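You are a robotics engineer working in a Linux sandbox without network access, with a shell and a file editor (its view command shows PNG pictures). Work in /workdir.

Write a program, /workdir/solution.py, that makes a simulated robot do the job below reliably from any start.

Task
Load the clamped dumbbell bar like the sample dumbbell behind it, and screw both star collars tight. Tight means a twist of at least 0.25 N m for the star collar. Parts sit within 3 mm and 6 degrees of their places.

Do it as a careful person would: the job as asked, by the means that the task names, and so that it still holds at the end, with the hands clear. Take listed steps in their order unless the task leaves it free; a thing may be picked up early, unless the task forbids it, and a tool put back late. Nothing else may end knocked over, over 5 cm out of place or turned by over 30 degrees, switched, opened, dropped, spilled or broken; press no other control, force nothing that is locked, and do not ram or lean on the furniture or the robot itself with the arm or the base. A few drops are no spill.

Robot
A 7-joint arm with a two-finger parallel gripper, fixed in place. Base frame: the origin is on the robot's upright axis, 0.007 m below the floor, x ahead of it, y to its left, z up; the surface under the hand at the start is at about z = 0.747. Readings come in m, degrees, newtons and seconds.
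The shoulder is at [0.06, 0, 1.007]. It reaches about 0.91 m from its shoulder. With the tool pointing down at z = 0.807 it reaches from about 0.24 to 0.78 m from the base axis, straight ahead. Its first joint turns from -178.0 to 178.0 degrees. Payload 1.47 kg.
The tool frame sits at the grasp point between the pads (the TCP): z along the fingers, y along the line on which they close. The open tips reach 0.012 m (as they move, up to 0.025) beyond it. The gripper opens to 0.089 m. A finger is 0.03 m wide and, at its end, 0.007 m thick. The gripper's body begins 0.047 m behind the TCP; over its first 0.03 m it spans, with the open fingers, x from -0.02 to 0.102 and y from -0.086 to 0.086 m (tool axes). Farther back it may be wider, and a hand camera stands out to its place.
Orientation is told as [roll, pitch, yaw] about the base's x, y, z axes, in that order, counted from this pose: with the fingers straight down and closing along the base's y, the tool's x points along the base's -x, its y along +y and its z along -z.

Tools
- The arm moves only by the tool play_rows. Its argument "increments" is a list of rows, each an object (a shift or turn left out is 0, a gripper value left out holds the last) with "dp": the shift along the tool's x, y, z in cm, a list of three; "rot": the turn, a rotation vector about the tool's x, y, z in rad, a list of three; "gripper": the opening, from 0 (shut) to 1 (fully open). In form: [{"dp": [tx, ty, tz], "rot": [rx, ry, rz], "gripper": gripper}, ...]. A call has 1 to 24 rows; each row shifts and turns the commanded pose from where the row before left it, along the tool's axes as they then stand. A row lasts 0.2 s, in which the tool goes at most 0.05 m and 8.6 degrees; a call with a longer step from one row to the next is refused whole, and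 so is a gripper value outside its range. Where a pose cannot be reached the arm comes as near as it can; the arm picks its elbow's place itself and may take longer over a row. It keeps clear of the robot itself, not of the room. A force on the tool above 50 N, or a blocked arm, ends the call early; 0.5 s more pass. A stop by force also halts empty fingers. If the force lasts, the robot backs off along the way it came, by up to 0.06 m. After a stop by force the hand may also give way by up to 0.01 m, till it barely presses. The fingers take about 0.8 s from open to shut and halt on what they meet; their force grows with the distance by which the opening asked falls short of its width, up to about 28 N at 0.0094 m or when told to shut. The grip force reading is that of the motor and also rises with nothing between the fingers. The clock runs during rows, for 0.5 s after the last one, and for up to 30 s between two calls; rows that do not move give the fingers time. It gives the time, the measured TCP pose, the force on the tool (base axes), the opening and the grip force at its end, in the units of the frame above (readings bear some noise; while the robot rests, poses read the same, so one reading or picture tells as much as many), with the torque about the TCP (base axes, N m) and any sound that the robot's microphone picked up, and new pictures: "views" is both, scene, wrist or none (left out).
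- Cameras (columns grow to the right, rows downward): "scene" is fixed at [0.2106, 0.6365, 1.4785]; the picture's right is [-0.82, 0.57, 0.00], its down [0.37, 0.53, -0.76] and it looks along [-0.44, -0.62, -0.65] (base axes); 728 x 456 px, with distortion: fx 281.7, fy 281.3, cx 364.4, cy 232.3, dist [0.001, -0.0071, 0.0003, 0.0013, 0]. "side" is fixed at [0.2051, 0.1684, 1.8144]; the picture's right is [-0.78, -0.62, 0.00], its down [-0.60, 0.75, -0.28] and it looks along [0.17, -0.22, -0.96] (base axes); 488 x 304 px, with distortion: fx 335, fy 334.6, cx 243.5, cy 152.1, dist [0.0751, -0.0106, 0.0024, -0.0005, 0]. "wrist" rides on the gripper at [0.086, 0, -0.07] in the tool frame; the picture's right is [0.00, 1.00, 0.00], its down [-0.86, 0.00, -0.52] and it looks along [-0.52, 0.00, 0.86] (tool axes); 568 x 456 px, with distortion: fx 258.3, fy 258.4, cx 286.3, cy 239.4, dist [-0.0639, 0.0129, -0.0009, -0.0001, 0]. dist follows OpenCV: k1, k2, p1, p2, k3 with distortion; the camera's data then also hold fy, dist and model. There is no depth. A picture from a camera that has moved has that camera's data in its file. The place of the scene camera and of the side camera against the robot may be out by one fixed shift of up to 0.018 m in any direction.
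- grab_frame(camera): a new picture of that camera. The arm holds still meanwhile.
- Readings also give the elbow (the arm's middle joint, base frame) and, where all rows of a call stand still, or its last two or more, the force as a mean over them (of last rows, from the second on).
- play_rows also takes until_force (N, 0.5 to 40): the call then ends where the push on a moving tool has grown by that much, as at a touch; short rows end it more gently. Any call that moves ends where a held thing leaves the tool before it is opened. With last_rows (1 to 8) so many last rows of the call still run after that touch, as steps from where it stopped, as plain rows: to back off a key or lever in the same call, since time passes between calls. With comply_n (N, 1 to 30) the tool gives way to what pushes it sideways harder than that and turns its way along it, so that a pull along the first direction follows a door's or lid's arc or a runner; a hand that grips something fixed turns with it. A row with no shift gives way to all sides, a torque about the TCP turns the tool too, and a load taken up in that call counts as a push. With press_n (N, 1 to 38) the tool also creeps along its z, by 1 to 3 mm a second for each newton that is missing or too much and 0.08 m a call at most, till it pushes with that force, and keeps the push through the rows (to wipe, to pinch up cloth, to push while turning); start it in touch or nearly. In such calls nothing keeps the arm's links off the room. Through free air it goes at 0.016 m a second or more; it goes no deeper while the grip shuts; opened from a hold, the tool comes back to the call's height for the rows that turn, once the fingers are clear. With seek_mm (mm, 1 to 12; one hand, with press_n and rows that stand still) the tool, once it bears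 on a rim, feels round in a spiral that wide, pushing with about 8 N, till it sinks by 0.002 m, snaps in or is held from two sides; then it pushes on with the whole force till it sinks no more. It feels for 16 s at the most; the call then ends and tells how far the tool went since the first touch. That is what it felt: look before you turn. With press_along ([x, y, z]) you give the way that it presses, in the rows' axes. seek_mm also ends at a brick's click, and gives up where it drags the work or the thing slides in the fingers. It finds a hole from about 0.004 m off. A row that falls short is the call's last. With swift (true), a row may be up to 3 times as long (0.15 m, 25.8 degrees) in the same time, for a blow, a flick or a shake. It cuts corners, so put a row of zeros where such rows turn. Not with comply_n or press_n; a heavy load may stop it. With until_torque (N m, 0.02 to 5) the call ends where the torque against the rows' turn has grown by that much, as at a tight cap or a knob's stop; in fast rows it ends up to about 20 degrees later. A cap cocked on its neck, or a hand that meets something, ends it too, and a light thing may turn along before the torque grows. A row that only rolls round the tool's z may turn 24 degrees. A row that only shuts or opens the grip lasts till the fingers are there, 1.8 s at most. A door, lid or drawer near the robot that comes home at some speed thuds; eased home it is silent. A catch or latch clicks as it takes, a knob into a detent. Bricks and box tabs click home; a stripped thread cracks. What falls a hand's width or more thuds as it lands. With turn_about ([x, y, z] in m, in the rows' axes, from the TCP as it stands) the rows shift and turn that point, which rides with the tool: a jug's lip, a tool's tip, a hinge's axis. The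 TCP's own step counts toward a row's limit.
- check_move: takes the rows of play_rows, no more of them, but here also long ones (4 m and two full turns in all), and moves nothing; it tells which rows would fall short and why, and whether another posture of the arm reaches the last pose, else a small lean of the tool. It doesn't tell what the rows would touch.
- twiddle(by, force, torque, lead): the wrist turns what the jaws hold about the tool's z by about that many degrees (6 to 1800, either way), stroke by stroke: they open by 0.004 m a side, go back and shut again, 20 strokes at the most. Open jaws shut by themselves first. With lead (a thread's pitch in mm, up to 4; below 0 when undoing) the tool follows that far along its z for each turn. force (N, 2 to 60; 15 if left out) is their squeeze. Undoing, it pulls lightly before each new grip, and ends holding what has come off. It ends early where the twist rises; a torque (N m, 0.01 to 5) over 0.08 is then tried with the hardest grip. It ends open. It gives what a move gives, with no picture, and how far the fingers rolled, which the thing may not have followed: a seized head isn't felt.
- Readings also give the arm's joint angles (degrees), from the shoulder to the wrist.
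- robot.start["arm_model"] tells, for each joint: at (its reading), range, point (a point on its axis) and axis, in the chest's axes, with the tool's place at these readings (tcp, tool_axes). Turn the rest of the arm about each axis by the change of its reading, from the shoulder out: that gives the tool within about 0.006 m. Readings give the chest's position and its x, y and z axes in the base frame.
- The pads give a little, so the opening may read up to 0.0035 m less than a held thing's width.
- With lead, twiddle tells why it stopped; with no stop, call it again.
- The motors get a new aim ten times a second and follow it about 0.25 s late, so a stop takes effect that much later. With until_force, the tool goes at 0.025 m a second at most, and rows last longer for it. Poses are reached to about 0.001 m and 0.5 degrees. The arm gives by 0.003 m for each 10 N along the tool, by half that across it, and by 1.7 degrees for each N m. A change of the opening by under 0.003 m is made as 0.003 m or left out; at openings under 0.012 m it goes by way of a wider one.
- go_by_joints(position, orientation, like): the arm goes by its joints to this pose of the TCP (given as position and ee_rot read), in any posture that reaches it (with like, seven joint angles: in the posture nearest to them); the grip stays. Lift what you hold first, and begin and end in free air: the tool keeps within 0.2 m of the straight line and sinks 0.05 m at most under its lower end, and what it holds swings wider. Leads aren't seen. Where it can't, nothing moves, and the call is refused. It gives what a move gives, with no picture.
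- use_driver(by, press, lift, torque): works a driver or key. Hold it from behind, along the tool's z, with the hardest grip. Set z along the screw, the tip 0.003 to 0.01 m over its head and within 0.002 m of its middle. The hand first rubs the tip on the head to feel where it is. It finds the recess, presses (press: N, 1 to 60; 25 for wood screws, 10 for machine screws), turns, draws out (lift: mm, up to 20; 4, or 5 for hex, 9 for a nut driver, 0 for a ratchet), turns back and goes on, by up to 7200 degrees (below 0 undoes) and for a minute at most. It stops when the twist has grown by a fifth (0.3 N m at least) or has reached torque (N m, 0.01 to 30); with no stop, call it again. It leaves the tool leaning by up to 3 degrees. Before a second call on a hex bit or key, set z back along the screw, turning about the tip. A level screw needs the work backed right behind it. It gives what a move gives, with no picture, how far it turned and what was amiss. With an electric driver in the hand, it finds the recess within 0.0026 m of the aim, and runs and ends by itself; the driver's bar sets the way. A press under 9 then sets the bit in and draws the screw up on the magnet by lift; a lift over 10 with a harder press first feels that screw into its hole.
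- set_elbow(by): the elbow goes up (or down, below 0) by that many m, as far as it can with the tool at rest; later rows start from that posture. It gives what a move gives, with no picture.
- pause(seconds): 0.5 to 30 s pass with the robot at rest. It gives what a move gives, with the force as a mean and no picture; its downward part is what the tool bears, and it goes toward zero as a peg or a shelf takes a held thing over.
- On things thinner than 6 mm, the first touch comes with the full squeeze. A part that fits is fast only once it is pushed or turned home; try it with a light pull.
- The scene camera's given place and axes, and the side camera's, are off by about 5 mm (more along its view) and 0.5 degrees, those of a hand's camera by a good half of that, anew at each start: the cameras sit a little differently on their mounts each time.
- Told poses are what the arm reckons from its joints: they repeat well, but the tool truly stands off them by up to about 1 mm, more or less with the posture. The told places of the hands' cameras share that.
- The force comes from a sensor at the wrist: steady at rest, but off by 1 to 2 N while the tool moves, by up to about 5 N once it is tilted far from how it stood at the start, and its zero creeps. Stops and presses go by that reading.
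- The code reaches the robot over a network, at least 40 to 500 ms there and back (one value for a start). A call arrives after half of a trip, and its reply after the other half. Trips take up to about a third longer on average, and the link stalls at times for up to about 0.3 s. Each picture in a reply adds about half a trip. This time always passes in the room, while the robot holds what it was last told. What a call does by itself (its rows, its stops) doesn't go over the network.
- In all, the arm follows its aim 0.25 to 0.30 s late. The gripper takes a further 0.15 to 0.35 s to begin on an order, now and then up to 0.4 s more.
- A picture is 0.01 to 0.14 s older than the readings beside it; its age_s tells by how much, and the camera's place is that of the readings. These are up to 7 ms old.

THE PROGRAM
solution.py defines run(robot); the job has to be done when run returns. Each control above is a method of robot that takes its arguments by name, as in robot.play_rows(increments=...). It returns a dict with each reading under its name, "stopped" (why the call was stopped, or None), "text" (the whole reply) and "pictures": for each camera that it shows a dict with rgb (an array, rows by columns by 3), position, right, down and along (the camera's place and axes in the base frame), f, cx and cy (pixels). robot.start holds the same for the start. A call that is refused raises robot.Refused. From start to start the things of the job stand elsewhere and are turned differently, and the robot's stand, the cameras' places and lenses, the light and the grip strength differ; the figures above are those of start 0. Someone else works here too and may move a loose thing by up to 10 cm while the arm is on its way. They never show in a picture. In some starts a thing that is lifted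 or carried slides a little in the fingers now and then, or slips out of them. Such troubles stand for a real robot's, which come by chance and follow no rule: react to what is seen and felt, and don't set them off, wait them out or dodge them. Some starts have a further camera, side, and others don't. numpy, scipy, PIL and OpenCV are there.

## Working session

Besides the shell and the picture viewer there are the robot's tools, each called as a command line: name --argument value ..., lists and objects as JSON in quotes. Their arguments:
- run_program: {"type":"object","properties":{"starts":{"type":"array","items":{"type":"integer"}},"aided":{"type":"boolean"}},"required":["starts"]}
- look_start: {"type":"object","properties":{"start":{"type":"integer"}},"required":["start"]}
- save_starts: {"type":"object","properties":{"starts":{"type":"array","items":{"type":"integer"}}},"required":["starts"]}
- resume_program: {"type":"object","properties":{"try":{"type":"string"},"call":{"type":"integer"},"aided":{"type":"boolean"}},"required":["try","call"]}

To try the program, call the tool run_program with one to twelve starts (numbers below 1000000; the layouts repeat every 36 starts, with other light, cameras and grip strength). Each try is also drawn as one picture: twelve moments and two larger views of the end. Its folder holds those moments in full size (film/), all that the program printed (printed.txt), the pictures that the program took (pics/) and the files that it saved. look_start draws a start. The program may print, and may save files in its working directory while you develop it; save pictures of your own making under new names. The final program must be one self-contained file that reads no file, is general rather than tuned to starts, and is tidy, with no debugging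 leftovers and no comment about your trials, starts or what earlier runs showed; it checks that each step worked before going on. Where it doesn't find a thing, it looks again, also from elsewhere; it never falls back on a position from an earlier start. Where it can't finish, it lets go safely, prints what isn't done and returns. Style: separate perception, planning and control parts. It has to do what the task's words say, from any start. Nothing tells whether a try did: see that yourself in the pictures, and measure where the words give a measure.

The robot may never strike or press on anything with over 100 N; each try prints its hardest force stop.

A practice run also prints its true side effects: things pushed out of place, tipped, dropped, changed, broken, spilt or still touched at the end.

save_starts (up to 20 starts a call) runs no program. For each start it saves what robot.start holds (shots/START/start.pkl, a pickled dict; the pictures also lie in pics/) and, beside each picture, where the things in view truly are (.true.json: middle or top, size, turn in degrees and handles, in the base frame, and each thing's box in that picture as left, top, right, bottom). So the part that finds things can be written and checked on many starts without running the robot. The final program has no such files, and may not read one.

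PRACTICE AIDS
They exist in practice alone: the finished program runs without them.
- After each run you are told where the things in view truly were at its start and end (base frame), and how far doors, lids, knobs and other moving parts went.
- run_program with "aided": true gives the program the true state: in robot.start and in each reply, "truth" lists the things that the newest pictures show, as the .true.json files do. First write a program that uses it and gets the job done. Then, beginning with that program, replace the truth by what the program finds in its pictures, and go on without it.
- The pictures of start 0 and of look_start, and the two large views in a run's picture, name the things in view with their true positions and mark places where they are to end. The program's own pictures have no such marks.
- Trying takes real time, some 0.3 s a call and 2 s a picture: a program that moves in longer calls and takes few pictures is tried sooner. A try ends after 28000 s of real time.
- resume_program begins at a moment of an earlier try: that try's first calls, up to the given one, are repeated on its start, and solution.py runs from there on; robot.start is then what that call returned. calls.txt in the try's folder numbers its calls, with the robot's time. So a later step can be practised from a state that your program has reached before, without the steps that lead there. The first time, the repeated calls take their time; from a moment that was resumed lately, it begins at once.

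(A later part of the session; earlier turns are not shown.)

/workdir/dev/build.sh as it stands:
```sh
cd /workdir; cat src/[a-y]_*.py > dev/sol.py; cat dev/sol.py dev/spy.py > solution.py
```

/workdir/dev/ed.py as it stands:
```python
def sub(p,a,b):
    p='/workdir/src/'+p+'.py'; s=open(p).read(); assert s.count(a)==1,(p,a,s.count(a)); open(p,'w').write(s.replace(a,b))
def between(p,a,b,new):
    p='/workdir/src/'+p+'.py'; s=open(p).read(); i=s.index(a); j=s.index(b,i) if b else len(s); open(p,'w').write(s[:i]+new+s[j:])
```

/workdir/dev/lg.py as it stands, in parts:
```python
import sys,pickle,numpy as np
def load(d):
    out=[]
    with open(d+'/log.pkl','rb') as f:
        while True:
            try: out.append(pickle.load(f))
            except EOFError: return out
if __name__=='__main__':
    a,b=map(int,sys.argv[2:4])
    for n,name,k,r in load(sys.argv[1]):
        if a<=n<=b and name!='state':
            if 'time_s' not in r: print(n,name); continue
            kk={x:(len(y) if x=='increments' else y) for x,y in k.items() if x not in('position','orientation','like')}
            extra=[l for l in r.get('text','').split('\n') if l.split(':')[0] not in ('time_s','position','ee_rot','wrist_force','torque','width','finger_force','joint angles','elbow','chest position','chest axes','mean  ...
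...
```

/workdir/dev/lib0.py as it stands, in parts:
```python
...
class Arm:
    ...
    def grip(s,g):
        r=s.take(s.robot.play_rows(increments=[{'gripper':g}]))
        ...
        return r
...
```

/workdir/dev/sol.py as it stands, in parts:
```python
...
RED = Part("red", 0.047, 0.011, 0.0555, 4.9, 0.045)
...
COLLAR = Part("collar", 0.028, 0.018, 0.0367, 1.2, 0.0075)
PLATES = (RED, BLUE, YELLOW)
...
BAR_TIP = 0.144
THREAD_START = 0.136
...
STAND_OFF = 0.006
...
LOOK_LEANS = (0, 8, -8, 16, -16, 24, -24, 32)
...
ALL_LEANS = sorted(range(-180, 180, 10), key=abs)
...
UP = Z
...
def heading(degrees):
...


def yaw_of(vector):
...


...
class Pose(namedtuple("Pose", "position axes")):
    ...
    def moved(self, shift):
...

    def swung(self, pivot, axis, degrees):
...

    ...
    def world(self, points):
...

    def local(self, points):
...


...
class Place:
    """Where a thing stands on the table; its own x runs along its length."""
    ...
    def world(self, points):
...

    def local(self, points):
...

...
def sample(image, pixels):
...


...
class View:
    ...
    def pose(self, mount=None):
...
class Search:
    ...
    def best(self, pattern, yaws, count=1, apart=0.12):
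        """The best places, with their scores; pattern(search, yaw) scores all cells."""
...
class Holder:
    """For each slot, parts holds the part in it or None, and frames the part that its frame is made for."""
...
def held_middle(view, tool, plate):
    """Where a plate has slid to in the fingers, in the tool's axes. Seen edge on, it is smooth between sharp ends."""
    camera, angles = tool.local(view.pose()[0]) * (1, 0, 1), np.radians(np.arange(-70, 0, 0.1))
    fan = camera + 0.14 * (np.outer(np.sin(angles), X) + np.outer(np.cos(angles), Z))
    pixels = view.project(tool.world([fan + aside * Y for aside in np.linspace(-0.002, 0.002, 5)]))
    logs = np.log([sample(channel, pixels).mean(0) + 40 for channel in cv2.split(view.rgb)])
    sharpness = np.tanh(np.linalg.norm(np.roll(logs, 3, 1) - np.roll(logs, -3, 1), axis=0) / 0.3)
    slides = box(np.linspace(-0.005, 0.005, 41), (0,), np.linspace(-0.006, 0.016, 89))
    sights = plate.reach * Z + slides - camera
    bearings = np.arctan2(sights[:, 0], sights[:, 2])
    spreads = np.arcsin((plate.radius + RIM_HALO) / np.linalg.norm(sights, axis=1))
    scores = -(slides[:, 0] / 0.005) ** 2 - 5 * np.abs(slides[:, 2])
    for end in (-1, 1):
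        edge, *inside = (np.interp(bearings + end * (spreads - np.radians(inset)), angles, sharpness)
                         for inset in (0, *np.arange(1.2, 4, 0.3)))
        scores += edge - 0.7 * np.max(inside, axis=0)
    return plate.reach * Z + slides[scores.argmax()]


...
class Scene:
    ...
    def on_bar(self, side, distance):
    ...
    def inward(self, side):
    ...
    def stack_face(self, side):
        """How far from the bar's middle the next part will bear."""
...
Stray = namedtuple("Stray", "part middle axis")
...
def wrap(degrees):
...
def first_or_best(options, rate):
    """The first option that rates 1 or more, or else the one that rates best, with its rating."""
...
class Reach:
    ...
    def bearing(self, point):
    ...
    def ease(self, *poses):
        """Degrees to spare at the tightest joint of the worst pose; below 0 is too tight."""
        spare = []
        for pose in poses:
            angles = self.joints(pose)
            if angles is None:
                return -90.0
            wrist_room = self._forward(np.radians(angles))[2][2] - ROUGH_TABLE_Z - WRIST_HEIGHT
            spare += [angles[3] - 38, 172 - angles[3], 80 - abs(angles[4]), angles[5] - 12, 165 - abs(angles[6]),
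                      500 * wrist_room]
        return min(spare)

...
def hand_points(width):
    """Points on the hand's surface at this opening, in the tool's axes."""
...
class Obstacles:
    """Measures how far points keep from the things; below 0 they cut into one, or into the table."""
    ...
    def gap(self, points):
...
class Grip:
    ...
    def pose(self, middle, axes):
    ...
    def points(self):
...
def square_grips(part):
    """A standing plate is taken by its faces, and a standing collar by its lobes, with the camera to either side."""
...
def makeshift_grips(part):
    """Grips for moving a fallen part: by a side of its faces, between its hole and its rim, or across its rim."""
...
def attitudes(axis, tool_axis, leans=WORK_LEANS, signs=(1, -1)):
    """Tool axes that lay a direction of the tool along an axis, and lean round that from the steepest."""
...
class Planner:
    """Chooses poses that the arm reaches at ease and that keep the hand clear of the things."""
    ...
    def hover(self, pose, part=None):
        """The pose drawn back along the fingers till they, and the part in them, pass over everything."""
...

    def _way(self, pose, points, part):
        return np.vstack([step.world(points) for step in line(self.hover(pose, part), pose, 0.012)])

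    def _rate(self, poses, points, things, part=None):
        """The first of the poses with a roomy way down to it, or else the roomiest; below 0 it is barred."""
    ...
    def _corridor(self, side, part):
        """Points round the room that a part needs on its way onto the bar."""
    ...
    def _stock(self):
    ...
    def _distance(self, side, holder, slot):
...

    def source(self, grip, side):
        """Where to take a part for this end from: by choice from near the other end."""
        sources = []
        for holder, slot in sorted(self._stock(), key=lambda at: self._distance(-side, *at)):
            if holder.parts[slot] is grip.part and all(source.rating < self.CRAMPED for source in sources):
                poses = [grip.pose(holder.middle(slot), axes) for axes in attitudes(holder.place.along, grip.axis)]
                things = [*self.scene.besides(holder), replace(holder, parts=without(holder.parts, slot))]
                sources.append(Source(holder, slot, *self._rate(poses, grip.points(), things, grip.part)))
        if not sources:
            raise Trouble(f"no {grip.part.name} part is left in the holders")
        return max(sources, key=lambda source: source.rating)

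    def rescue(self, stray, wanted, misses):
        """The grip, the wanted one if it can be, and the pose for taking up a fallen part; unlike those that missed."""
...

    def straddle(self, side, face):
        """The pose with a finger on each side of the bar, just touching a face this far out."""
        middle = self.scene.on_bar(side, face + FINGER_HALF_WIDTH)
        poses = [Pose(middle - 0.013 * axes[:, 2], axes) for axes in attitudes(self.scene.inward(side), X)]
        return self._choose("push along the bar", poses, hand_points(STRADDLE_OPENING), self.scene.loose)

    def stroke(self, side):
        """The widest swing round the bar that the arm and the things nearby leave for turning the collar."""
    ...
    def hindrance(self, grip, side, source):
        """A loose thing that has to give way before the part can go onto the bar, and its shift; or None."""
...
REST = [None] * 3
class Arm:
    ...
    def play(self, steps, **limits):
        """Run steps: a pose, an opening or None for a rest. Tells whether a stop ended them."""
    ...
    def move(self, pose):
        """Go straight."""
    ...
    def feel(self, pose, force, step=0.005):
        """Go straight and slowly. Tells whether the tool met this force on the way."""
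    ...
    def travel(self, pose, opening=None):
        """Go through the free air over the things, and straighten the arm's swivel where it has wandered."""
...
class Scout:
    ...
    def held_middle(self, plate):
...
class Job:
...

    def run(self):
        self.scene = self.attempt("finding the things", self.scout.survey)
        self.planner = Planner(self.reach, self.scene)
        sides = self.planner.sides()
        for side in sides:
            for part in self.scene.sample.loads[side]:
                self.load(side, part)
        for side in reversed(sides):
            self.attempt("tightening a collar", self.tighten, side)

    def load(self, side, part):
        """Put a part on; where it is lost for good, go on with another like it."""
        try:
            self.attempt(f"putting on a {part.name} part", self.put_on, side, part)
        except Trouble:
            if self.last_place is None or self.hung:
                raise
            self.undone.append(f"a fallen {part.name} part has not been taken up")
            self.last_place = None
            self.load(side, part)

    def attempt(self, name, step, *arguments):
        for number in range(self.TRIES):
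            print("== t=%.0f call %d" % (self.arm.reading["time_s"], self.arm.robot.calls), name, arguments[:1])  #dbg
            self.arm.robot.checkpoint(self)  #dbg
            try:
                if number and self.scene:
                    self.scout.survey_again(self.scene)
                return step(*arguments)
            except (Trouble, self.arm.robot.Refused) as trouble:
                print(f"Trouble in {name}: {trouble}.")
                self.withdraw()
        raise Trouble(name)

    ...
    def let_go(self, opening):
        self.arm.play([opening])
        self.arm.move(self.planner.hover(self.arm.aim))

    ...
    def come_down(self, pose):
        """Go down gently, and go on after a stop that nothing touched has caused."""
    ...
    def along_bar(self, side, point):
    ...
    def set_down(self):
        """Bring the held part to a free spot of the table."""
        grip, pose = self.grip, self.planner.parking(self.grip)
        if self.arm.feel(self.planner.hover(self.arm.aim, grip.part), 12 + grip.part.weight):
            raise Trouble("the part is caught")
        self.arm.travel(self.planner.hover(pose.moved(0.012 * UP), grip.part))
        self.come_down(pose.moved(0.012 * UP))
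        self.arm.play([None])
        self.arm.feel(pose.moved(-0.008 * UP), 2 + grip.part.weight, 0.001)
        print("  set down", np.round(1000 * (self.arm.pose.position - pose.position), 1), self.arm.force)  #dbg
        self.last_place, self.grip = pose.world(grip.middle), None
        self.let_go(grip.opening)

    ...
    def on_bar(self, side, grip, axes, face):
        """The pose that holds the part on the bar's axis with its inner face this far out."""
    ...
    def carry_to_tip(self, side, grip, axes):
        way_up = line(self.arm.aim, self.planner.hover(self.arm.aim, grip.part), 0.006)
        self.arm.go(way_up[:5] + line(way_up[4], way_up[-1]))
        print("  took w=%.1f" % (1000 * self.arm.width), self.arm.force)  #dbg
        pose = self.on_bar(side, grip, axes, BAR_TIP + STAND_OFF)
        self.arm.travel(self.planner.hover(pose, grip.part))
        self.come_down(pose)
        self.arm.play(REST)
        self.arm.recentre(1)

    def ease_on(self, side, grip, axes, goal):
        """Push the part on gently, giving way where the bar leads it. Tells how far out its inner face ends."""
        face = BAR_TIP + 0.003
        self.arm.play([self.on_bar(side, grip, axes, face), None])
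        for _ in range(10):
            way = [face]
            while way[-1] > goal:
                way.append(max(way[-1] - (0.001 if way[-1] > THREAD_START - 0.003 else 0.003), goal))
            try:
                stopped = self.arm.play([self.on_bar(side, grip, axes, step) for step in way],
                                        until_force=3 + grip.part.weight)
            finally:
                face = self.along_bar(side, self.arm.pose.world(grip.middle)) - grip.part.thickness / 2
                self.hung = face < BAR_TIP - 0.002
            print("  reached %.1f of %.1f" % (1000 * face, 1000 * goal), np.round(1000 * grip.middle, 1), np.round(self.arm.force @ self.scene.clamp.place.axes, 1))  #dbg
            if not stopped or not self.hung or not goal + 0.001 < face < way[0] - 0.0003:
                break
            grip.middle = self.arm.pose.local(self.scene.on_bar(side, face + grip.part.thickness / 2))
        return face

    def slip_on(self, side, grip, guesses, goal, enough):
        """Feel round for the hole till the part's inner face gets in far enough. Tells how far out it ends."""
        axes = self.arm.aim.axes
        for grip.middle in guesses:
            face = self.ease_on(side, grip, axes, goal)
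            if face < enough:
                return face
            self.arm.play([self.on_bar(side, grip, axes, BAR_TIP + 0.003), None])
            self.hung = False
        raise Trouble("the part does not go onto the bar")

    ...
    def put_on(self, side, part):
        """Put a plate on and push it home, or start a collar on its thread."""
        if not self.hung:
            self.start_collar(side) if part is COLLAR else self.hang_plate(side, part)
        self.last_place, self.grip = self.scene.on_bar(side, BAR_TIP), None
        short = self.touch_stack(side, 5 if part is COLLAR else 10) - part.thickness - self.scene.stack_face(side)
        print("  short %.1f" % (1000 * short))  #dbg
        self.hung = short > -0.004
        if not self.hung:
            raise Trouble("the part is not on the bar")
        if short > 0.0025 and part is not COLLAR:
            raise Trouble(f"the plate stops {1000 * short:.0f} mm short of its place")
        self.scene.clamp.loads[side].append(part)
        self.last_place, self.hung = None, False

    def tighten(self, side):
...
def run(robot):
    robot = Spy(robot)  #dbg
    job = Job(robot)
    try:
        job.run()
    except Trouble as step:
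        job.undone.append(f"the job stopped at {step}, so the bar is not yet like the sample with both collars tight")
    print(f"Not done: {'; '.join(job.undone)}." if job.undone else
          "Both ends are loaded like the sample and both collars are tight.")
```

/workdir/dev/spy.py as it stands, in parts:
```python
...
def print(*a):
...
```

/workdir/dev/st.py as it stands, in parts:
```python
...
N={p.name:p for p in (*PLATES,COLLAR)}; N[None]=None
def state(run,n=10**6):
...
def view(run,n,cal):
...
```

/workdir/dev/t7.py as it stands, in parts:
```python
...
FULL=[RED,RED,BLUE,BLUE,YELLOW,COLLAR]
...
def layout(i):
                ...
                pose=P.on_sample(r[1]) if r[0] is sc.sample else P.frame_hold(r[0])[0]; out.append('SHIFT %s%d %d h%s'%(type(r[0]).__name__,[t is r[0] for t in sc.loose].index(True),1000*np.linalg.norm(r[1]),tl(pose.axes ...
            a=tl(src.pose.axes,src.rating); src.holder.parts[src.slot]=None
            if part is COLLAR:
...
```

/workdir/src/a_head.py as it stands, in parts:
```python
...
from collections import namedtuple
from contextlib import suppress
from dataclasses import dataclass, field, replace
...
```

```bash
cd /workdir && dev/py - <<'E'
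from st import *
import glob
R='runs/030_start139'; L=load(R); reach,sc,cal=state(R,60)
for n,name,k,r in L:
    if name=='grab_frame' and n in (71,78,81,82,83,84,85):
        v=view(R,n,cal)
        print(n,[(1000*v.tool.local(t['centre'])).round(1) for t in r['truth'] if 'red' in t['name'] and np.linalg.norm(t['centre']-v.tool.position)<0.1],[(1000*sc.clamp.place.local(t['centre'])).round(1) for t in r['truth'] if 'red' in t['name']])
        if n==71: print(1000*held_middle(v,v.tool,RED))
# all held pictures
for R in sorted(glob.glob('runs/030*')):
    L=load(R); reach,sc,cal=state(R); o=[]
    for n,name,k,r in L:
        if name=='grab_frame':
            import pickle
            d=pickle.load(open('%s/v%03d.pkl'%(R,n),'rb'))
            if d['width']>0.0125: continue
            v=view(R,n,cal); p=min(PLATES,key=lambda p:abs(p.thickness-d['width']))
            T=[v.tool.local(t['centre']) for t in r['truth'] if p.name in t['name'] and np.linalg.norm(v.tool.local(t['centre'])-(0,0,0.05))<0.02]
            h=held_middle(v,v.tool,p); s=(1000*(h-p.reach*Z))[::2].round()
            if np.abs(s).max()>1.5 or T and np.abs(h-T[0]).max()>0.002: o.append('%d%s %s err%s'%(n,p.name[0],s,(1000*(h-T[0]))[::2].round() if T else '?'))
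    print(R[-3:],*o)
E
grep -v -E "spot|again" runs/030_start135/dbg.txt | sed -n '33,85p' | cut -c1-130
```

```text
71 [array([  0.6, -80.7,  45.5]), array([ 0.8, -0.1, 68.8])] [array([-74.9,  -0.5,  93.7]), array([300.5,  86.6,  54.7]), array([-155.6,   -1. ,   70.7]), array([-182.5,  118. ,   54.7])]
[ 2.    0.   58.25]
78 [] [array([-74.9,  -0.5,  93.7]), array([300.5,  86.6,  54.7]), array([-168.3,   -0.6,   44.7]), array([-182.5,  118. ,   54.7])]
84 [] [array([-74.9,  -0.5,  93.7]), array([300.5,  86.6,  54.7]), array([-168.3,   -0.6,   44.7]), array([-182.5,  118. ,   54.7])]
132 43r [0. 2.] err[-1. -0.] 66r [-1.  4.] err[ 0. -1.] 142y [-0.  3.] err[-1.  1.] 260b [ 0. 16.] err[-1.  2.] 313y [ 2. -6.] err[ 2. -7.]
133 91b [ 0. -2.] err[ 2. -1.] 113b [ 1. -2.] err[ 0. -1.] 198r [-0.  2.] err[-0.  2.] 228r [0. 2.] err[-1.  1.] 312y [-1.  2.] err[-1.  1.]
134 212r [-2.  0.] err[-1. -1.] 242r [-1.  2.] err[-1. -0.]
135 102b [-0.  2.] err[-1. -1.] 152y [-1.  3.] err[-1.  2.] 530y [-1.  2.] err[-1.  1.]
136 80r [-0.  2.] err[-1. -1.] 168y [-0.  6.] err[-1. -1.] 284b [-1.  3.] err[-1.  0.] 310b [-0.  2.] err[-2.  1.] 332y [-0.  6.] err[-0. -1.]
137 43r [-0.  6.] err[-0. -0.] 71r [-1.  2.] err[-0. -1.] 152b [-0.  4.] err[ 1. -2.] 176y [0. 6.] err[ 1. -1.] 230r [0. 5.] err[ 0. -0.] 258r [-0.  2.] err[1. 0.]
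138 46r [-0.  2.] err[-1.  1.] 123b [-0.  2.] err[0. 1.] 211r [0. 2.] err[-1.  0.]
139 46r [-1.  6.] err[-0. -1.] 71r [ 2. 13.] err[  1. -11.]
140 103b [-0. -4.] err[ 0. -5.] 149b [ 0. -2.] err[-0. -2.] 176y [ 0. -6.] err[ 1. -7.] 246r [ 0. 14.] err[-0. -5.]
141
142 76r [-0.  6.] err[-1. -0.] 106b [0. 4.] err[ 0. -3.] 164y [ 0. -3.] err[ 1. -4.] 254r [-2. 12.] err[-0.  0.] 282b [-0.  5.] err[ 0. -1.]
143 268b [-0.  4.] err[ 0. -2.] 297b [-0.  5.] err[ 1. -2.] 383r [-0.  2.] err[-0.  1.] 411r [-2. -1.] err[ 1. -1.]
  short 0.3
== t=361 call 162 putting on a collar part (1,)
  confirm 0.84 [ 0.2 -0.2  0. ] -0.1
  took w=50.1 [ 0.34 -0.18 -0.84]
  reached 136.9 of 131.0 [8.  0.  7.5] [-2.2 -0.3 -0.4]
  reached 139.4 of 131.0 [8.  0.2 9.6] [-0.4 -0.2 -1.1]
  reached 140.9 of 131.0 [ 8.   0.  11.5] [ 0.1  0.1 -2.8]
  reached 141.3 of 131.0 [ 8.   0.1 10.8] [ 0.5 -0.2 -3. ]
  reached 142.4 of 131.0 [8.  0.  3.5] [ 0.3 -1.   0.1]
  reached 144.5 of 131.0 [ 8.   0.  15.5] [ 0.6 -0.2 -1.2]
  reached 144.3 of 131.0 [ 8.   0.  -0.5] [ 0.2 -0.4 -1.1]
  reached 142.3 of 131.0 [ 8.  -4.   7.5] [ 0.3 -0.7 -1. ]
  reached 140.7 of 131.0 [8.  4.  7.5] [ 0.4  0.6 -0.1]
  reached 140.7 of 131.0 [8.  2.2 7. ] [-0.   0.6 -0.5]
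  reached 144.9 of 131.0 [ 8.   0.  19.5] [ 0.6 -0.1 -1. ]
  reached 143.6 of 131.0 [ 8.  -4.  11.5] [ 0.5 -0.9 -2.1]
  reached 144.1 of 131.0 [ 8.   4.  11.5] [ 0.9  0.7 -1.5]
  reached 144.3 of 131.0 [ 8.  -4.   3.5] [ 0.5 -0.1 -0.9]
  reached 144.4 of 131.0 [8.  4.  3.5] [ 0.4 -0.1 -1.2]
  reached 144.7 of 131.0 [ 8.  -4.  15.5] [ 0.3 -0.3 -1.3]
  reached 145.0 of 131.0 [ 8.   4.  15.5] [ 0.3 -0.3 -1.2]
  reached 144.2 of 131.0 [ 8.  -4.  -0.5] [ 0.3 -0.2 -0.8]
  reached 144.2 of 131.0 [ 8.   4.  -0.5] [ 0.5 -0.4 -1.4]
  reached 145.0 of 131.0 [ 8.  -4.  19.5] [ 0.6 -0.1 -0.9]
  reached 145.0 of 131.0 [ 8.   4.  19.5] [ 0.5 -0.1 -1.1]
Trouble in putting on a collar part: the part does not go onto the bar.
== t=499 call 238 putting on a collar part (1,)
  stray collar 0.80 0.25 [457.2 305.  766.6] [-0.37 -0.19 -0.91]
  rescue [-16.  16.  26.] [-0.71 -0.    0.71] w=16.8
  !! call 270 t 586.1 stopped in row 7: the held thing left the tool; the commanded pose is now the measured one {}
Trouble in putting on a collar part: the part has slipped out of the fingers.
== t=591 call 273 putting on a collar part (1,)
  stray collar 0.68 0.20 [446.7 307.3 768.3] [-0.36 -0.14 -0.92]
Trouble in putting on a collar part: the fingers closed to 0 mm.
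== t=680 call 309 putting on a collar part (1,)
  stray collar 0.38 0.16 [517.  363.4 755.5] [ 0.02 -0.06 -1.  ]
  rescue [-17.  16.  24.] [-0.79 -0.    0.62] w=7.5
  set down [-0.2  0.6 -0.4] [0.5 0.3 0.7]
  stray collar 0.14 0.19 [452.7 528.1 775.6] [-0.92  0.39  0.  ]
  rescue [8. 0. 8.] [1. 0. 0.] w=50.1
  took w=50.1 [ 0.23 -0.41 -0.82]
  reached 140.4 of 131.0 [8.  0.  7.5] [ 0.4  0.  -3. ]
  reached 140.2 of 131.0 [8.  0.1 6.4] [ 0.7  0.  -3. ]
  reached 144.8 of 131.0 [ 8.   0.  11.5] [ 0.4 -0.3 -1. ]
  reached 137.2 of 131.0 [8.  0.  3.5] [-1.8  0.6  1. ]
  reached 137.1 of 131.0 [8.  0.2 4.6] [ 0.2 -0.1  0.2]
  pull True -1.0
  short 17.7
== t=936 call 407 putting on a red part (-1,)
  confirm 0.88 [0.4 0.1 0. ] 0.0
  took w=10.8 [ 0.15 -0.18 -4.34]
  reached 87.6 of 88.0 [-0.5  0.  45.5] [-0.4 -0.1 -4.4]
  short -0.3
```

```bash
cd /workdir && dev/py dev/lg.py runs/030_start135 172 184 j t | cut -c1-330; dev/py dev/lg.py runs/030_start135 228 238 | cut -c1-200; for d in runs/030*; do echo $d $(grep -E "of 131.0|pull" $d/dbg.txt | tail -n 12 | awk '{printf "%s ", $2}'); done
```

```text
172 play [24] t 389.9 [0.5209, 0.4529, 0.9455] F [0.3, 0.1, -1.1] w 0.0501 ([50.4, 37.6, -9.2, 68.1, 5.7, 74.8, 100.7], 1.208) [0.0, 0.06, 0.0] 
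173 play [1] t 390.8 [0.521, 0.4528, 0.9459] F [0.2, 0.0, -1.2] w 0.0501 ([50.4, 37.5, -9.2, 68.0, 5.7, 74.7, 100.6], 1.208) [0.01, 0.03, 0.0] 
174 play [19, 6] t 395.3 [0.5212, 0.4528, 0.8525] F [0.3, -0.1, -1.3] w 0.0501 ([50.5, 41.3, -8.5, 77.3, 6.3, 61.8, 100.1], 1.1929) [0.02, 0.06, 0.01] 
175 play [3] t 396.6 [0.5213, 0.4528, 0.8523] F [0.4, -0.1, -1.0] w 0.0501 ([50.5, 41.3, -8.5, 77.3, 6.3, 61.7, 100.1], 1.1929) [0.02, 0.07, 0.01] 
176 play [9] t 399.2 [0.5182, 0.4517, 0.8511] F [0.5, 0.0, -1.0] w 0.0501 ([61.0, 28.2, -16.5, 111.7, -2.3, 14.4, 109.7], 1.2411) [0.0, 0.11, 0.02] 
177 play [11] t 402.1 [0.5221, 0.4538, 0.8511] F [0.3, -0.1, -1.2] w 0.0501 ([45.6, 60.1, -6.0, 42.6, 8.2, 91.1, 100.4], 1.108) [0.03, 0.04, -0.01] 
178 play [2] t 403.2 [0.5237, 0.4516, 0.8519] F [0.2, -0.3, -1.4] w 0.0501 ([45.4, 60.0, -6.0, 42.8, 8.1, 91.1, 100.1], 1.1079) [0.05, 0.03, -0.01] 
179 play [16, 4.2] t 406.3 [0.5297, 0.443, 0.8535] F [1.4, -1.7, -0.4] w 0.0501 ([44.7, 59.2, -6.2, 44.0, 8.0, 90.7, 99.3], 1.1121) [0.07, 0.1, 0.02] ["stopped in row 12: the force on the tool changed by as much as was asked; the commanded pose now lies on the row's line, as far along as the tool got"]
180 play [6, 4.2] t 408.1 [0.5278, 0.4448, 0.8516] F [0.4, -0.2, -1.1] w 0.0501 ([44.9, 59.3, -6.1, 44.1, 8.0, 90.5, 99.5], 1.1119) [0.05, 0.05, 0.0] ["stopped in row 6: the force on the tool changed by as much as was asked; the commanded pose now lies on the row's line, as far along as the tool got"]
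181 play [2] t 409.2 [0.5241, 0.4522, 0.8537] F [0.4, -0.2, -1.3] w 0.0501 ([45.5, 60.7, -6.1, 41.3, 7.7, 92.0, 100.0], 1.1049) [0.05, 0.05, 0.0] 
182 play [2] t 410.3 [0.5241, 0.4522, 0.8551] F [0.3, -0.3, -1.5] w 0.0501 ([45.5, 60.7, -6.1, 41.0, 7.7, 92.2, 100.0], 1.1049) [0.06, 0.05, -0.02] 
183 play [16, 4.2] t 413.3 [0.5278, 0.4465, 0.8547] F [-0.1, 0.0, -2.8] w 0.0501 ([44.9, 59.9, -6.1, 42.3, 7.8, 91.6, 99.3], 1.1089) [0.08, 0.06, -0.01] ["stopped in row 11: the force on the tool changed by as much as was asked; the commanded pose now lies on the row's line, as far along as the tool got"]
184 play [10, 4.2] t 414.6 [0.5278, 0.447, 0.855] F [-0.1, 0.5, -3.0] w 0.0501 ([44.9, 60.6, -6.1, 41.0, 8.0, 92.4, 100.0], 1.105) [0.07, 0.07, -0.01] ["stopped in row 3: the force on the tool changed by as much as was asked; the commanded pose now lies on the row's line, as far along as the tool got"]
228 play [2] t 483.7 [0.5251, 0.4524, 0.8423] F [0.4, 0.0, -1.5] w 0.0501   
229 play [2] t 485.0 [0.5234, 0.4507, 0.8639] F [0.5, 0.0, -1.7] w 0.0501   
230 play [16, 4.2] t 487.3 [0.5242, 0.4491, 0.8638] F [-0.2, 0.6, -0.9] w 0.0501   ["stopped in row 8: the force on the tool changed by as much as was asked; the commanded pose now lies on the row's l
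231 play [2] t 488.4 [0.5229, 0.4505, 0.8645] F [0.1, -0.2, -1.3] w 0.0501   
232 play [2] t 489.6 [0.5303, 0.4542, 0.8626] F [0.3, -0.1, -1.3] w 0.0501   
233 play [16, 4.2] t 491.9 [0.531, 0.4532, 0.8623] F [-0.2, 0.5, -1.1] w 0.0501   ["stopped in row 8: the force on the tool changed by as much as was asked; the commanded pose now lies on the row's li
234 play [2] t 493.1 [0.53, 0.4547, 0.8629] F [0.4, -0.1, -0.9] w 0.0501   
235 play [18, 13.2] t 495.0 [0.5301, 0.4537, 0.8673] F [0.2, -0.5, -1.1] w 0.0501   ['out of reach, approached as far as the arm can: row 2 (row 2: the arm is stretched; short by 0.005 m and 0.0 degre
236 play [1] t 496.4 [0.5301, 0.4536, 0.8673] F [0.3, -0.4, 0.3] w 0.0564   
237 play [6] t 497.3 [0.5299, 0.4536, 0.8711] F [0.6, -0.3, 0.1] w 0.0564   ['out of reach, approached as far as the arm can: row 1 (row 1: the arm is stretched; short by 0.019 m and 0.0 degrees)']
238 play [13, 12] t 498.6 [0.5294, 0.4526, 0.8805] F [0.2, -0.1, 0.0] w 0.0564   ['out of reach, approached as far as the arm can: row 3 (row 3: the arm is stretched; short by 0.005 m and 0.0 degrees)
runs/030_start132 135.5 135.5 True 135.9 137.5 True
runs/030_start133 137.4 137.4 True 138.6 136.1 136.1 True
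runs/030_start134 135.1 135.1 True 137.9 135.9 135.9 True
runs/030_start135 144.2 145.0 145.0 140.4 140.2 144.8 137.2 137.1 True 136.3 136.3 True
runs/030_start136 144.4 140.6 141.1 144.4 136.5 136.5 True 136.6 136.5 True
runs/030_start137 135.7 137.4 True 136.5 136.5 True
runs/030_start138 137.6 137.7 True 140.2 140.0 136.6 136.6 True
runs/030_start139
runs/030_start140 136.1 136.1 True
runs/030_start141 138.9 136.6 136.6 True 136.2 136.2 True
runs/030_start142 139.4 139.4 136.0 136.1 True 136.3 136.3 True
runs/030_start143 143.2 135.3 135.3 True 135.9 138.8 True
```

```bash
cd /workdir && dev/py - <<'E'
from ed import *
between('r_job','    def ease_on','    def slip_on','''    def push_on(self, side, grip, axes, face, goal):
        """Push the part gently along the bar. Tells how far out its inner face ends."""
        way = [face]
        while way[-1] > goal:
            way.append(max(way[-1] - (0.001 if way[-1] > THREAD_START - 0.003 else 0.003), goal))
        try:
            self.arm.play([self.on_bar(side, grip, axes, step) for step in way], until_force=3 + grip.part.weight)
        finally:
            face = self.along_bar(side, self.arm.pose.world(grip.middle)) - grip.part.thickness / 2
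            self.hung = face < BAR_TIP - 0.002
        return face

    def ease_on(self, side, grip, axes, goal):
        """Push again and again, giving way where the bar leads the part. Tells how far in its inner face has got."""
        face, deepest, stalls = BAR_TIP + 0.003, np.inf, 0
        self.arm.play([self.on_bar(side, grip, axes, face)] + REST)
        unloaded, along = self.arm.force, self.scene.clamp.place.along
        while stalls < 2:
            face = self.push_on(side, grip, axes, face, goal)
            deepest, stalls = min(deepest, face), stalls + (face > deepest - 0.0003)
            print("  reached %.1f of %.1f" % (1000 * face, 1000 * goal), np.round(1000 * grip.middle, 1), np.round((self.arm.force - unloaded) @ self.scene.clamp.place.axes, 1))  #dbg
            if not goal + 0.001 < deepest < BAR_TIP - 0.0008:
                break
            self.arm.play(REST)
            lead = np.cross(along, np.cross(self.arm.force - unloaded, along))
            give = 0.001 * lead / max(np.linalg.norm(lead), 1.5)
            print("    give", np.round(1000 * give @ self.scene.clamp.place.axes, 1))  #dbg
            grip.middle = self.arm.pose.moved(give).local(self.scene.on_bar(side, face + grip.part.thickness / 2))
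        return deepest

''')
sub('r_job','''        self.hung = short > -0.004
''','''        self.hung = -0.004 < short < BAR_TIP - 0.001 - self.scene.stack_face(side)
''')
sub('r_job','''self.arm.feel(self.planner.hover(self.arm.aim, grip.part), 12''','''self.arm.feel(self.planner.retreat(self.arm.aim, grip.part), 12''')
sub('r_job','''        self.arm.play([opening])
        self.arm.move(self.planner.hover(self.arm.aim))''','''        self.arm.play([opening])
        self.arm.move(self.planner.retreat(self.arm.aim))''')
between('r_job','    def run(self)','    def attempt','''    def run(self):
        with self.noting_failure("nothing is loaded"):
            self.scene = self.attempt("finding the things", self.scout.survey)
            self.planner = Planner(self.reach, self.scene)
            sides = self.planner.sides()
            for side in sides:
                with self.noting_failure("an end of the bar lacks parts"):
                    for part in self.scene.sample.loads[side]:
                        self.load(side, part)
            for side in reversed(sides):
                if COLLAR in self.scene.clamp.loads[side]:
                    with self.noting_failure("a collar is not tight"):
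                        self.attempt("tightening a collar", self.tighten, side)

    @contextmanager
    def noting_failure(self, consequence):
        try:
            yield
        except Trouble as step:
            self.undone.append(f"{step} has failed, so {consequence}")

    def load(self, side, part):
        self.last_place, self.hung = None, False
        self.attempt(f"putting on a {part.name} part", self.put_on, side, part)

''')
sub('r_job','''        self.scene.clamp.loads[side].append(part)
        self.last_place, self.hung = None, False
''','''        self.scene.clamp.loads[side].append(part)
''')
between('y_run','    try:','    print','''    job.run()
''')
sub('n_plan','''    def _way(self''','''    def retreat(self, pose, part=None):
        """Like hover, but leaning as far as the reach calls for."""
        axis = heading(self.reach.bearing(pose.position) - 90)
        return first_or_best((self.hover(pose.swung(pose.position, axis, lean), part) for lean in LOOK_LEANS),
                             lambda hover: 1.1 + self.reach.ease(hover) / 20)[1]

    def _way(self''')
between('n_plan','    def source(','            if holder.parts[slot] is grip.part','''    def _crowds(self, side, holder, slot):
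        alone = [part if index == slot else None for index, part in enumerate(holder.parts)]
        return Obstacles([Holder(holder.place, alone)]).gap(self._corridor(side, RED)) < 0.008

    def source(self, grip, side):
        """Where to take a part for this end from: one that crowds the other end, or else the nearest."""
        sources = []
        stock = sorted(self._stock(), key=lambda at: (not self._crowds(-side, *at), self._distance(side, *at)))
        for holder, slot in stock:
''')
sub('c_fit','np.linspace(-0.006, 0.016, 89)','np.linspace(-0.002, 0.026, 113)')
sub('m_plan','angles[3] - 38,','angles[3] - 42,')
E
sh dev/build.sh; sed -i "s/a=tl(src.pose.axes,src.rating);/a=tl(src.pose.axes,src.rating); out+=['X'+part.name[0]]*bool(side*sc.clamp.place.local(src.holder.place.origin)[0]<0);/" dev/t7.py;  (dev/py dev/t7.py 'range(18)' > tmp/t7a.txt 2>&1 & dev/py dev/t7.py 'range(18,36)' > tmp/t7b.txt 2>&1; wait); cat tmp/t7a.txt tmp/t7b.txt
cat > dev/t21.py <<'E'
from st import *
import glob,pickle,os
if not os.path.exists('tmp/held.pkl') or len(sys.argv)>1:
    C=[]
    for R in sorted(glob.glob('runs/0[23][0-9]*')):
        L=load(R)
        try: reach,sc,cal=state(R)
        except Exception: continue
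        for n,name,k,r in L:
            if name=='grab_frame' and 'truth' in r:
                d=pickle.load(open('%s/v%03d.pkl'%(R,n),'rb'))
                if not 0.007<d['width']<0.0125: continue
                v=view(R,n,cal); p=min(PLATES,key=lambda p:abs(p.thickness-d['width']))
                T=[v.tool.local(t['centre']) for t in r['truth'] if p.name in t['name'] and np.linalg.norm(v.tool.local(t['centre'])-(0,0,0.055))<0.02]
                if T: C.append((R,n,cal,p.name,T[0]))
    pickle.dump(C,open('tmp/held.pkl','wb'))
C=pickle.load(open('tmp/held.pkl','rb')); E=[]
for R,n,cal,p,T in C:
    v=view(R,n,cal); h=held_middle(v,v.tool,N[p]); e=1000*(h-T)[::2]; E.append(e)
    if np.linalg.norm(e)>2.2: print(R,n,p,'true',(1000*(T-N[p].reach*Z))[::2].round(),'err',e.round(1))
print(len(E),np.median(E,0),np.std(E,0))
E
dev/py dev/t21.py
```

```text
Traceback (most recent call last):
  File "/workdir/dev/t7.py", line 2, in <module>
    import sol; from sol import *
    ^^^^^^^^^^
  File "/workdir/dev/sol.py", line 1607, in <module>
    class Job:
  File "/workdir/dev/sol.py", line 1634, in Job
    @contextmanager
     ^^^^^^^^^^^^^^
NameError: name 'contextmanager' is not defined
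Traceback (most recent call last):
  File "/workdir/dev/t7.py", line 2, in <module>
    import sol; from sol import *
    ^^^^^^^^^^
  File "/workdir/dev/sol.py", line 1607, in <module>
    class Job:
  File "/workdir/dev/sol.py", line 1634, in Job
    @contextmanager
     ^^^^^^^^^^^^^^
NameError: name 'contextmanager' is not definedTraceback (most recent call last):
  File "/workdir/dev/t21.py", line 1, in <module>
    from st import *
  File "/workdir/dev/st.py", line 2, in <module>
    from lg import load; from sol import *
                         ^^^^^^^^^^^^^^^^^
  File "/workdir/dev/sol.py", line 1607, in <module>
    class Job:
    ...<292 lines>...
                raise Trouble(f"the collar binds {1000 * short:.0f} mm off its place")
  File "/workdir/dev/sol.py", line 1634, in Job
    @contextmanager
     ^^^^^^^^^^^^^^
NameError: name 'contextmanager' is not defined
```

```bash
cd /workdir && sed -i 's/^from contextlib import suppress/from contextlib import contextmanager, suppress/' src/a_head.py && sh dev/build.sh; (dev/py dev/t7.py 'range(36)' > tmp/t7a.txt 2>&1 & dev/py dev/t21.py > tmp/t21.txt 2>&1; wait); cat tmp/t7a.txt tmp/t21.txt
```

```text
0 | C0 in -43..17@0 | C0 in -17..43@0
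1 | Xb C0 in -20..26@0 | Xb C0 in -38..22@0
2 | C0 in -24..28@0 | C0 in -22..30@0
3 | Xb Xy y12(0.4) C0 in -28..10@0 | Xb Xy SHIFT Holder1 6 h10(0.0) C0 out 6..44@10
4 | C0 out -14..40@0 | SHIFT Holder2 6 h0(0.1) C0 in -22..30@0
5 | Xy y12(0.4) C0 in -26..20@0 | Xy C0 in -18..28@0
6 | SHIFT Sample0 18 h24 Xb C0 in -30..4@-2 | Xb SHIFT Holder2 26 h10 C0 in -2..32@4
7 | Xb Xy y12(0.4) C0 in -24..26@0 | Xb Xy C0 in -18..32@0
8 | C0 in -37..23@0 | C0 in -18..14@0
9 | C0 in -16..32@0 | C0 in -24..24@0
10 | SHIFT Holder2 10 h10(0.3) Xb Xy y12(0.4) C0 in -26..14@0 | Xb Xy C0 out -2..42@4
11 | C0 in -36..24@0 | C0 in -24..36@0
12 | Xr Xb C0 in -20..30@0 | SHIFT Sample0 18 h18 Xr Xb C0 in -24..26@0
13 | C0 in -22..30@0 | C0 in -24..26@0
14 | C0 in -24..24@0 | C0 in -18..30@0
15 | C0 in -39..21@0 | C0 in -18..42@0
16 | C0 in -16..32@0 | C0 out -24..26@0
17 | SHIFT Holder1 20 h10(0.3) C0 in -12..30@0 | SHIFT Holder2 24 h10(0.3) C0 in -26..18@0
18 | Xr Xb C0 in -30..26@0 | Xr Xb SHIFT Holder2 22 h0 C0 in -22..34@0
19 | C0 in -20..40@0 | C0 out -23..37@0
20 | Xb Xy y12(0.4) C0 in -20..40@0 | Xb Xy C0 in -34..26@0
21 | C0 in -8..30@0 | C0 in -28..12@0
22 | C0 in -24..20@0 | C0 out -6..40@0
23 | C0 in -20..40@0 | C0 in -35..25@0
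24 | C0 out -14..40@0 | C0 in -22..28@0
25 | Xr Xb C0 out -12..42@0 | Xr Xb SHIFT Holder2 8 h0 C0 in -22..32@0
26 | C0 in -20..28@0 | C0 in -26..24@0
27 | C0 in -12..28@0 | C0 in -30..12@0
28 | C0 in -26..14@0 | C0 out 4..44@8
29 | C0 in -26..24@0 | C0 in -24..26@0
30 | Xb b18(0.4) C0 out -14..38@0 | Xb C0 in -24..24@0
31 | C0(0.3) in -22..38@0 | C0 out -22..38@0
32 | Xy y12(0.4) C0 in -24..22@0 | Xy SHIFT Holder1 10 h10(0.3) C0 in -18..30@0
33 | Xb b0(0.4) C0 in -20..28@0 | Xb C0 in -26..22@0
34 | C0 in -24..24@0 | C0 in -20..28@0
35 | C0 in -22..34@0 | C0 in -28..28@0
Traceback (most recent call last):
  File "/workdir/dev/t21.py", line 18, in <module>
    for R,n,cal,p,T in C:
        ^^^^^^^^^^^
ValueError: too many values to unpack (expected 5)
```

```bash
cd /workdir && dev/py - <<'E'
import sys; sys.argv=['','[]']
from t7 import *
o=[]
for i in range(36):
    sc,P=layout(i); a,b=P.sides()
    o.append((round(1000*min(P._distance(b,h,s) for h,s in P._stock() if h.parts[s] is COLLAR)),i))
print(sorted(o))
E
dev/py dev/t21.py new
```

```text
[(116, 32), (118, 18), (120, 3), (122, 25), (129, 4), (133, 12), (134, 1), (139, 24), (140, 34), (144, 7), (144, 20), (145, 33), (149, 17), (154, 16), (155, 19), (155, 26), (156, 13), (158, 31), (160, 10), (161, 9), (163, 5), (166, 30), (168, 2), (170, 28), (172, 8), (172, 35), (174, 11), (178, 27), (180, 6), (189, 29), (190, 23), (191, 22), (194, 15), (197, 0), (201, 21), (204, 14)]
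runs/022_start83 73 red true [-0. 10.] err [ 0.6 -6.2]
runs/022_start83 159 yellow true [-1.  1.] err [ 0.1 -2.8]
runs/022_start86 45 red true [-1.  2.] err [0.4 3.1]
runs/022_start86 74 red true [0. 1.] err [ 1.  -2.4]
runs/022_start87 76 red true [-0.  0.] err [-1.1  3.3]
runs/022_start89 335 red true [-3.  2.] err [ 2.3 -2.8]
runs/022_start89 361 red true [-3.  2.] err [ 1.3 -2.9]
runs/022_start89 392 blue true [-3.  2.] err [ 1.5 -3.9]
runs/022_start91 93 blue true [1. 0.] err [-1.3  2.2]
runs/022_start91 150 yellow true [2. 1.] err [-1.3  2.8]
runs/022_start91 289 blue true [2. 0.] err [-1.8  1.9]
runs/022_start92 95 blue true [0. 2.] err [-3.3  1.1]
runs/022_start92 122 blue true [-1.  1.] err [-0.4  2.4]
runs/022_start92 280 blue true [1. 2.] err [-0.6  2.6]
runs/022_start92 614 yellow true [-0. -5.] err [-2.4  3.1]
runs/022_start93 50 red true [1. 1.] err [-0.1 -3.1]
runs/022_start95 272 blue true [-0. -1.] err [-0.7  2.6]
runs/022_start95 301 blue true [-1. -1.] err [0.4 3. ]
runs/022_start95 328 yellow true [0. 1.] err [-0.5  2.5]
runs/029_start107 107 red true [1. 4.] err [-1.9 -1.6]
runs/029_start107 262 yellow true [1. 2.] err [-1.2 -1.9]
runs/029_start109 113 red true [-1.  5.] err [ 1.5 -5. ]
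runs/030_start133 198 red true [-0. -0.] err [-0.4  2.2]
runs/030_start140 103 blue true [-0.  1.] err [-0.8 -2.2]
runs/030_start142 106 blue true [-0.  7.] err [ 0.1 -2.8]
runs/030_start142 164 yellow true [-1.  1.] err [ 0.7 -2.7]
358 [-0.298 -0.299] [0.659 1.114]
```

```bash
cd /workdir && dev/py - <<'E'
from ed import *
sub('n_plan','''    def _crowds(self, side, holder, slot):
''','''    def _crowds(self, side, holder, slot):
        """Whether a plate is in the way of this end's load, or that load in the way of the hand that takes a collar."""
        if holder.parts[slot] is COLLAR:
            return self._distance(side, holder, slot) < 0.135
''')
E
sh dev/build.sh
cat > dev/t22.py <<'E'
import sys; A=sys.argv[1]; sys.argv[1]='[]'
from t7 import *
tot=bad=0
for i in eval(A):
    sc,P=layout(i); rng=np.random.default_rng(i); o=[]
    for side in P.sides():
        for part in FULL:
            g=P.stroke(side).grip if part is COLLAR else square_grips(part)[0]
            for k in range(4):
                src=P.source(g,side); r=P.hindrance(g,side,src)
                if not r: break
                r[0].place=Place(r[0].place.origin+r[1],r[0].place.yaw)
            src.holder.parts[src.slot]=None
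            if rng.random()<0.4:
                q=(side*(0.155+rng.choice([-1,1])*(part.radius+rng.uniform(0.004,0.02))),rng.normal(0,0.015),part.thickness/2); m=sc.clamp.place.world(q)
                if Obstacles(sc.things).gap(m+np.array([heading(a)*part.radius for a in range(0,360,10)]))>0:
                    tot+=1
                    try: gg,p=P.rescue(Stray(part,m,UP),g,[])
                    except Trouble: bad+=1; o.append(part.name[0]+str(np.round(1000*np.array(q[:2]))))
            sc.clamp.loads[side].append(part)
    if o: print(i,*o,flush=True)
print(bad,tot)
E
(dev/py dev/t22.py 'range(18)' > tmp/a.txt 2>&1 & dev/py dev/t22.py 'range(18,36)' > tmp/b.txt 2>&1; wait); cat tmp/a.txt tmp/b.txt
```

```text
0 r[104.  -8.] b[-101.   -3.]
3 y[109.   8.]
4 b[109.  -9.]
5 b[107.  -9.]
7 b[-101.    1.]
8 b[-109.    3.]
9 b[-104.   -8.]
12 b[101.  -0.]
15 b[106.  -8.]
16 c[110. -21.]
11 57
20 r[-102.    5.]
21 b[ 99. -12.]
22 b[109.  -5.]
24 r[215.  -3.] y[111.  14.]
25 b[103.  -2.]
31 y[-107.   -9.] r[104.  -9.]
35 r[-104.  -21.] b[112. -11.]
10 56
```

```bash
cd /workdir && dev/py - <<'E'
s=open('dev/t22.py').read()
s=s.replace("bad+=1; o.append","bad+=1; import copy; K.append((i,copy.deepcopy(sc),Stray(part,m,UP))); o.append").replace("tot=bad=0","tot=bad=0; K=[]")+"pickle.dump(K,open('tmp/under%d.pkl'%eval(A)[0],'wb'))\n"
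open('dev/t22.py','w').write(s)
E
(dev/py dev/t22.py 'range(18)' > tmp/a.txt 2>&1 & dev/py dev/t22.py 'range(18,36)' > tmp/b.txt 2>&1; wait)
cat > dev/t23.py <<'E'
import sys; sys.argv=['','[]']
from t7 import *
K=pickle.load(open('tmp/under0.pkl','rb'))+pickle.load(open('tmp/under18.pkl','rb'))
def fix(sc):
    for t in (sc.clamp,sc.sample): t.loads={s:[N[p.name] for p in l] for s,l in t.loads.items()}
    for h in sc.holders: h.parts=[p and N[p.name] for p in h.parts]; h.frames=[p and N[p.name] for p in h.frames]
    return sc
K=[(i,Planner(layout(i)[1].reach,fix(sc)),Stray(N[st.part.name],*st[1:])) for i,sc,st in K]
if __name__=='__main__':
  for i,P,st in K:
    O=Obstacles(P.scene.things); best=[]
    for g in makeshift_grips(st.part)[10:]:
        for ax in attitudes(st.axis,g.axis,ALL_LEANS):
            if ax[2,2]>-0.45: continue
            p=g.pose(st.middle,ax); gap=O.gap(p.world(hand_points(g.opening)))
            if gap>-0.003: best.append((round(1000*gap),round(P.reach.ease(p)),round(1000*O.gap(P._way(p,hand_points(g.opening),g.part))),round(np.degrees(np.arccos(-ax[2,2]))),round(wrap(yaw_of(-ax[:,2])-yaw_of(st.middle-P.scene.clamp.place.origin)))))
    print(i,st.part.name,len(best),sorted([b for b in best if b[1]>=0])[::-1][:3])
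E
dev/py dev/t23.py
```

```text
0 red 16 [(5, 11, 2, 52, -34), (4, 3, 4, 52, -44), (2, 2, 2, 52, -44)]
0 blue 3 [(-1, 0, -1, 52, 49)]
3 yellow 4 [(-2, 11, -2, 52, 31)]
4 blue 4 []
5 blue 0 []
7 blue 2 []
8 blue 4 []
9 blue 4 []
12 blue 1 []
15 blue 6 [(0, 9, 0, 52, -32), (-1, 12, -1, 52, -22), (-2, 12, -2, 52, -22)]
16 collar 5 [(-2, 15, -6, 52, 27), (-2, 12, -2, 52, 17), (-3, 17, -3, 52, 27)]
20 red 5 []
21 blue 8 []
22 blue 16 [(-3, 10, -6, 52, 29), (-3, 7, -3, 52, 39)]
24 red 79 [(-2, 1, -2, 35, 97), (-3, 17, -3, 35, 77), (-3, 17, -12, 45, -173)]
24 yellow 4 [(0, 13, 0, 52, 9)]
25 blue 4 [(-3, 9, -3, 52, 55)]
31 yellow 3 [(-1, 21, -1, 52, 19), (-2, 19, -2, 52, 29), (-3, 20, -3, 52, 9)]
31 red 32 []
35 red 10 [(2, 15, -1, 52, -1), (0, 11, 0, 52, 19), (0, 9, 0, 45, 29)]
35 blue 27 [(0, 15, -1, 52, -4), (-1, 14, -3, 52, 6), (-2, 15, -6, 52, 26)]
```

```bash
cd /workdir && dev/py - <<'E'
from ed import *
sub('n_plan','''    def straddle(self''','''    def run_up(self, grip, side, pose):
        """Where to come down on the way to this pose at the bar's tip: as far off as there is room for."""
        for _ in range(5):
            farther = pose.moved(-STAND_OFF * self.scene.inward(side))
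            if self._rate([farther], grip.points(), self.scene.loose, grip.part)[0] > self.CRAMPED:
                pose = farther
        return pose

    def straddle(self''')
sub('r_job','''        self.arm.travel(self.planner.hover(pose, grip.part))
        self.come_down(pose)
        self.arm.play(REST)
''','''        run_up = self.planner.run_up(grip, side, pose)
        self.arm.travel(self.planner.hover(run_up, grip.part))
        self.come_down(run_up)
        self.come_down(pose)
        self.arm.play(REST)
''')
E
sh dev/build.sh
```

```text
(no output)
```

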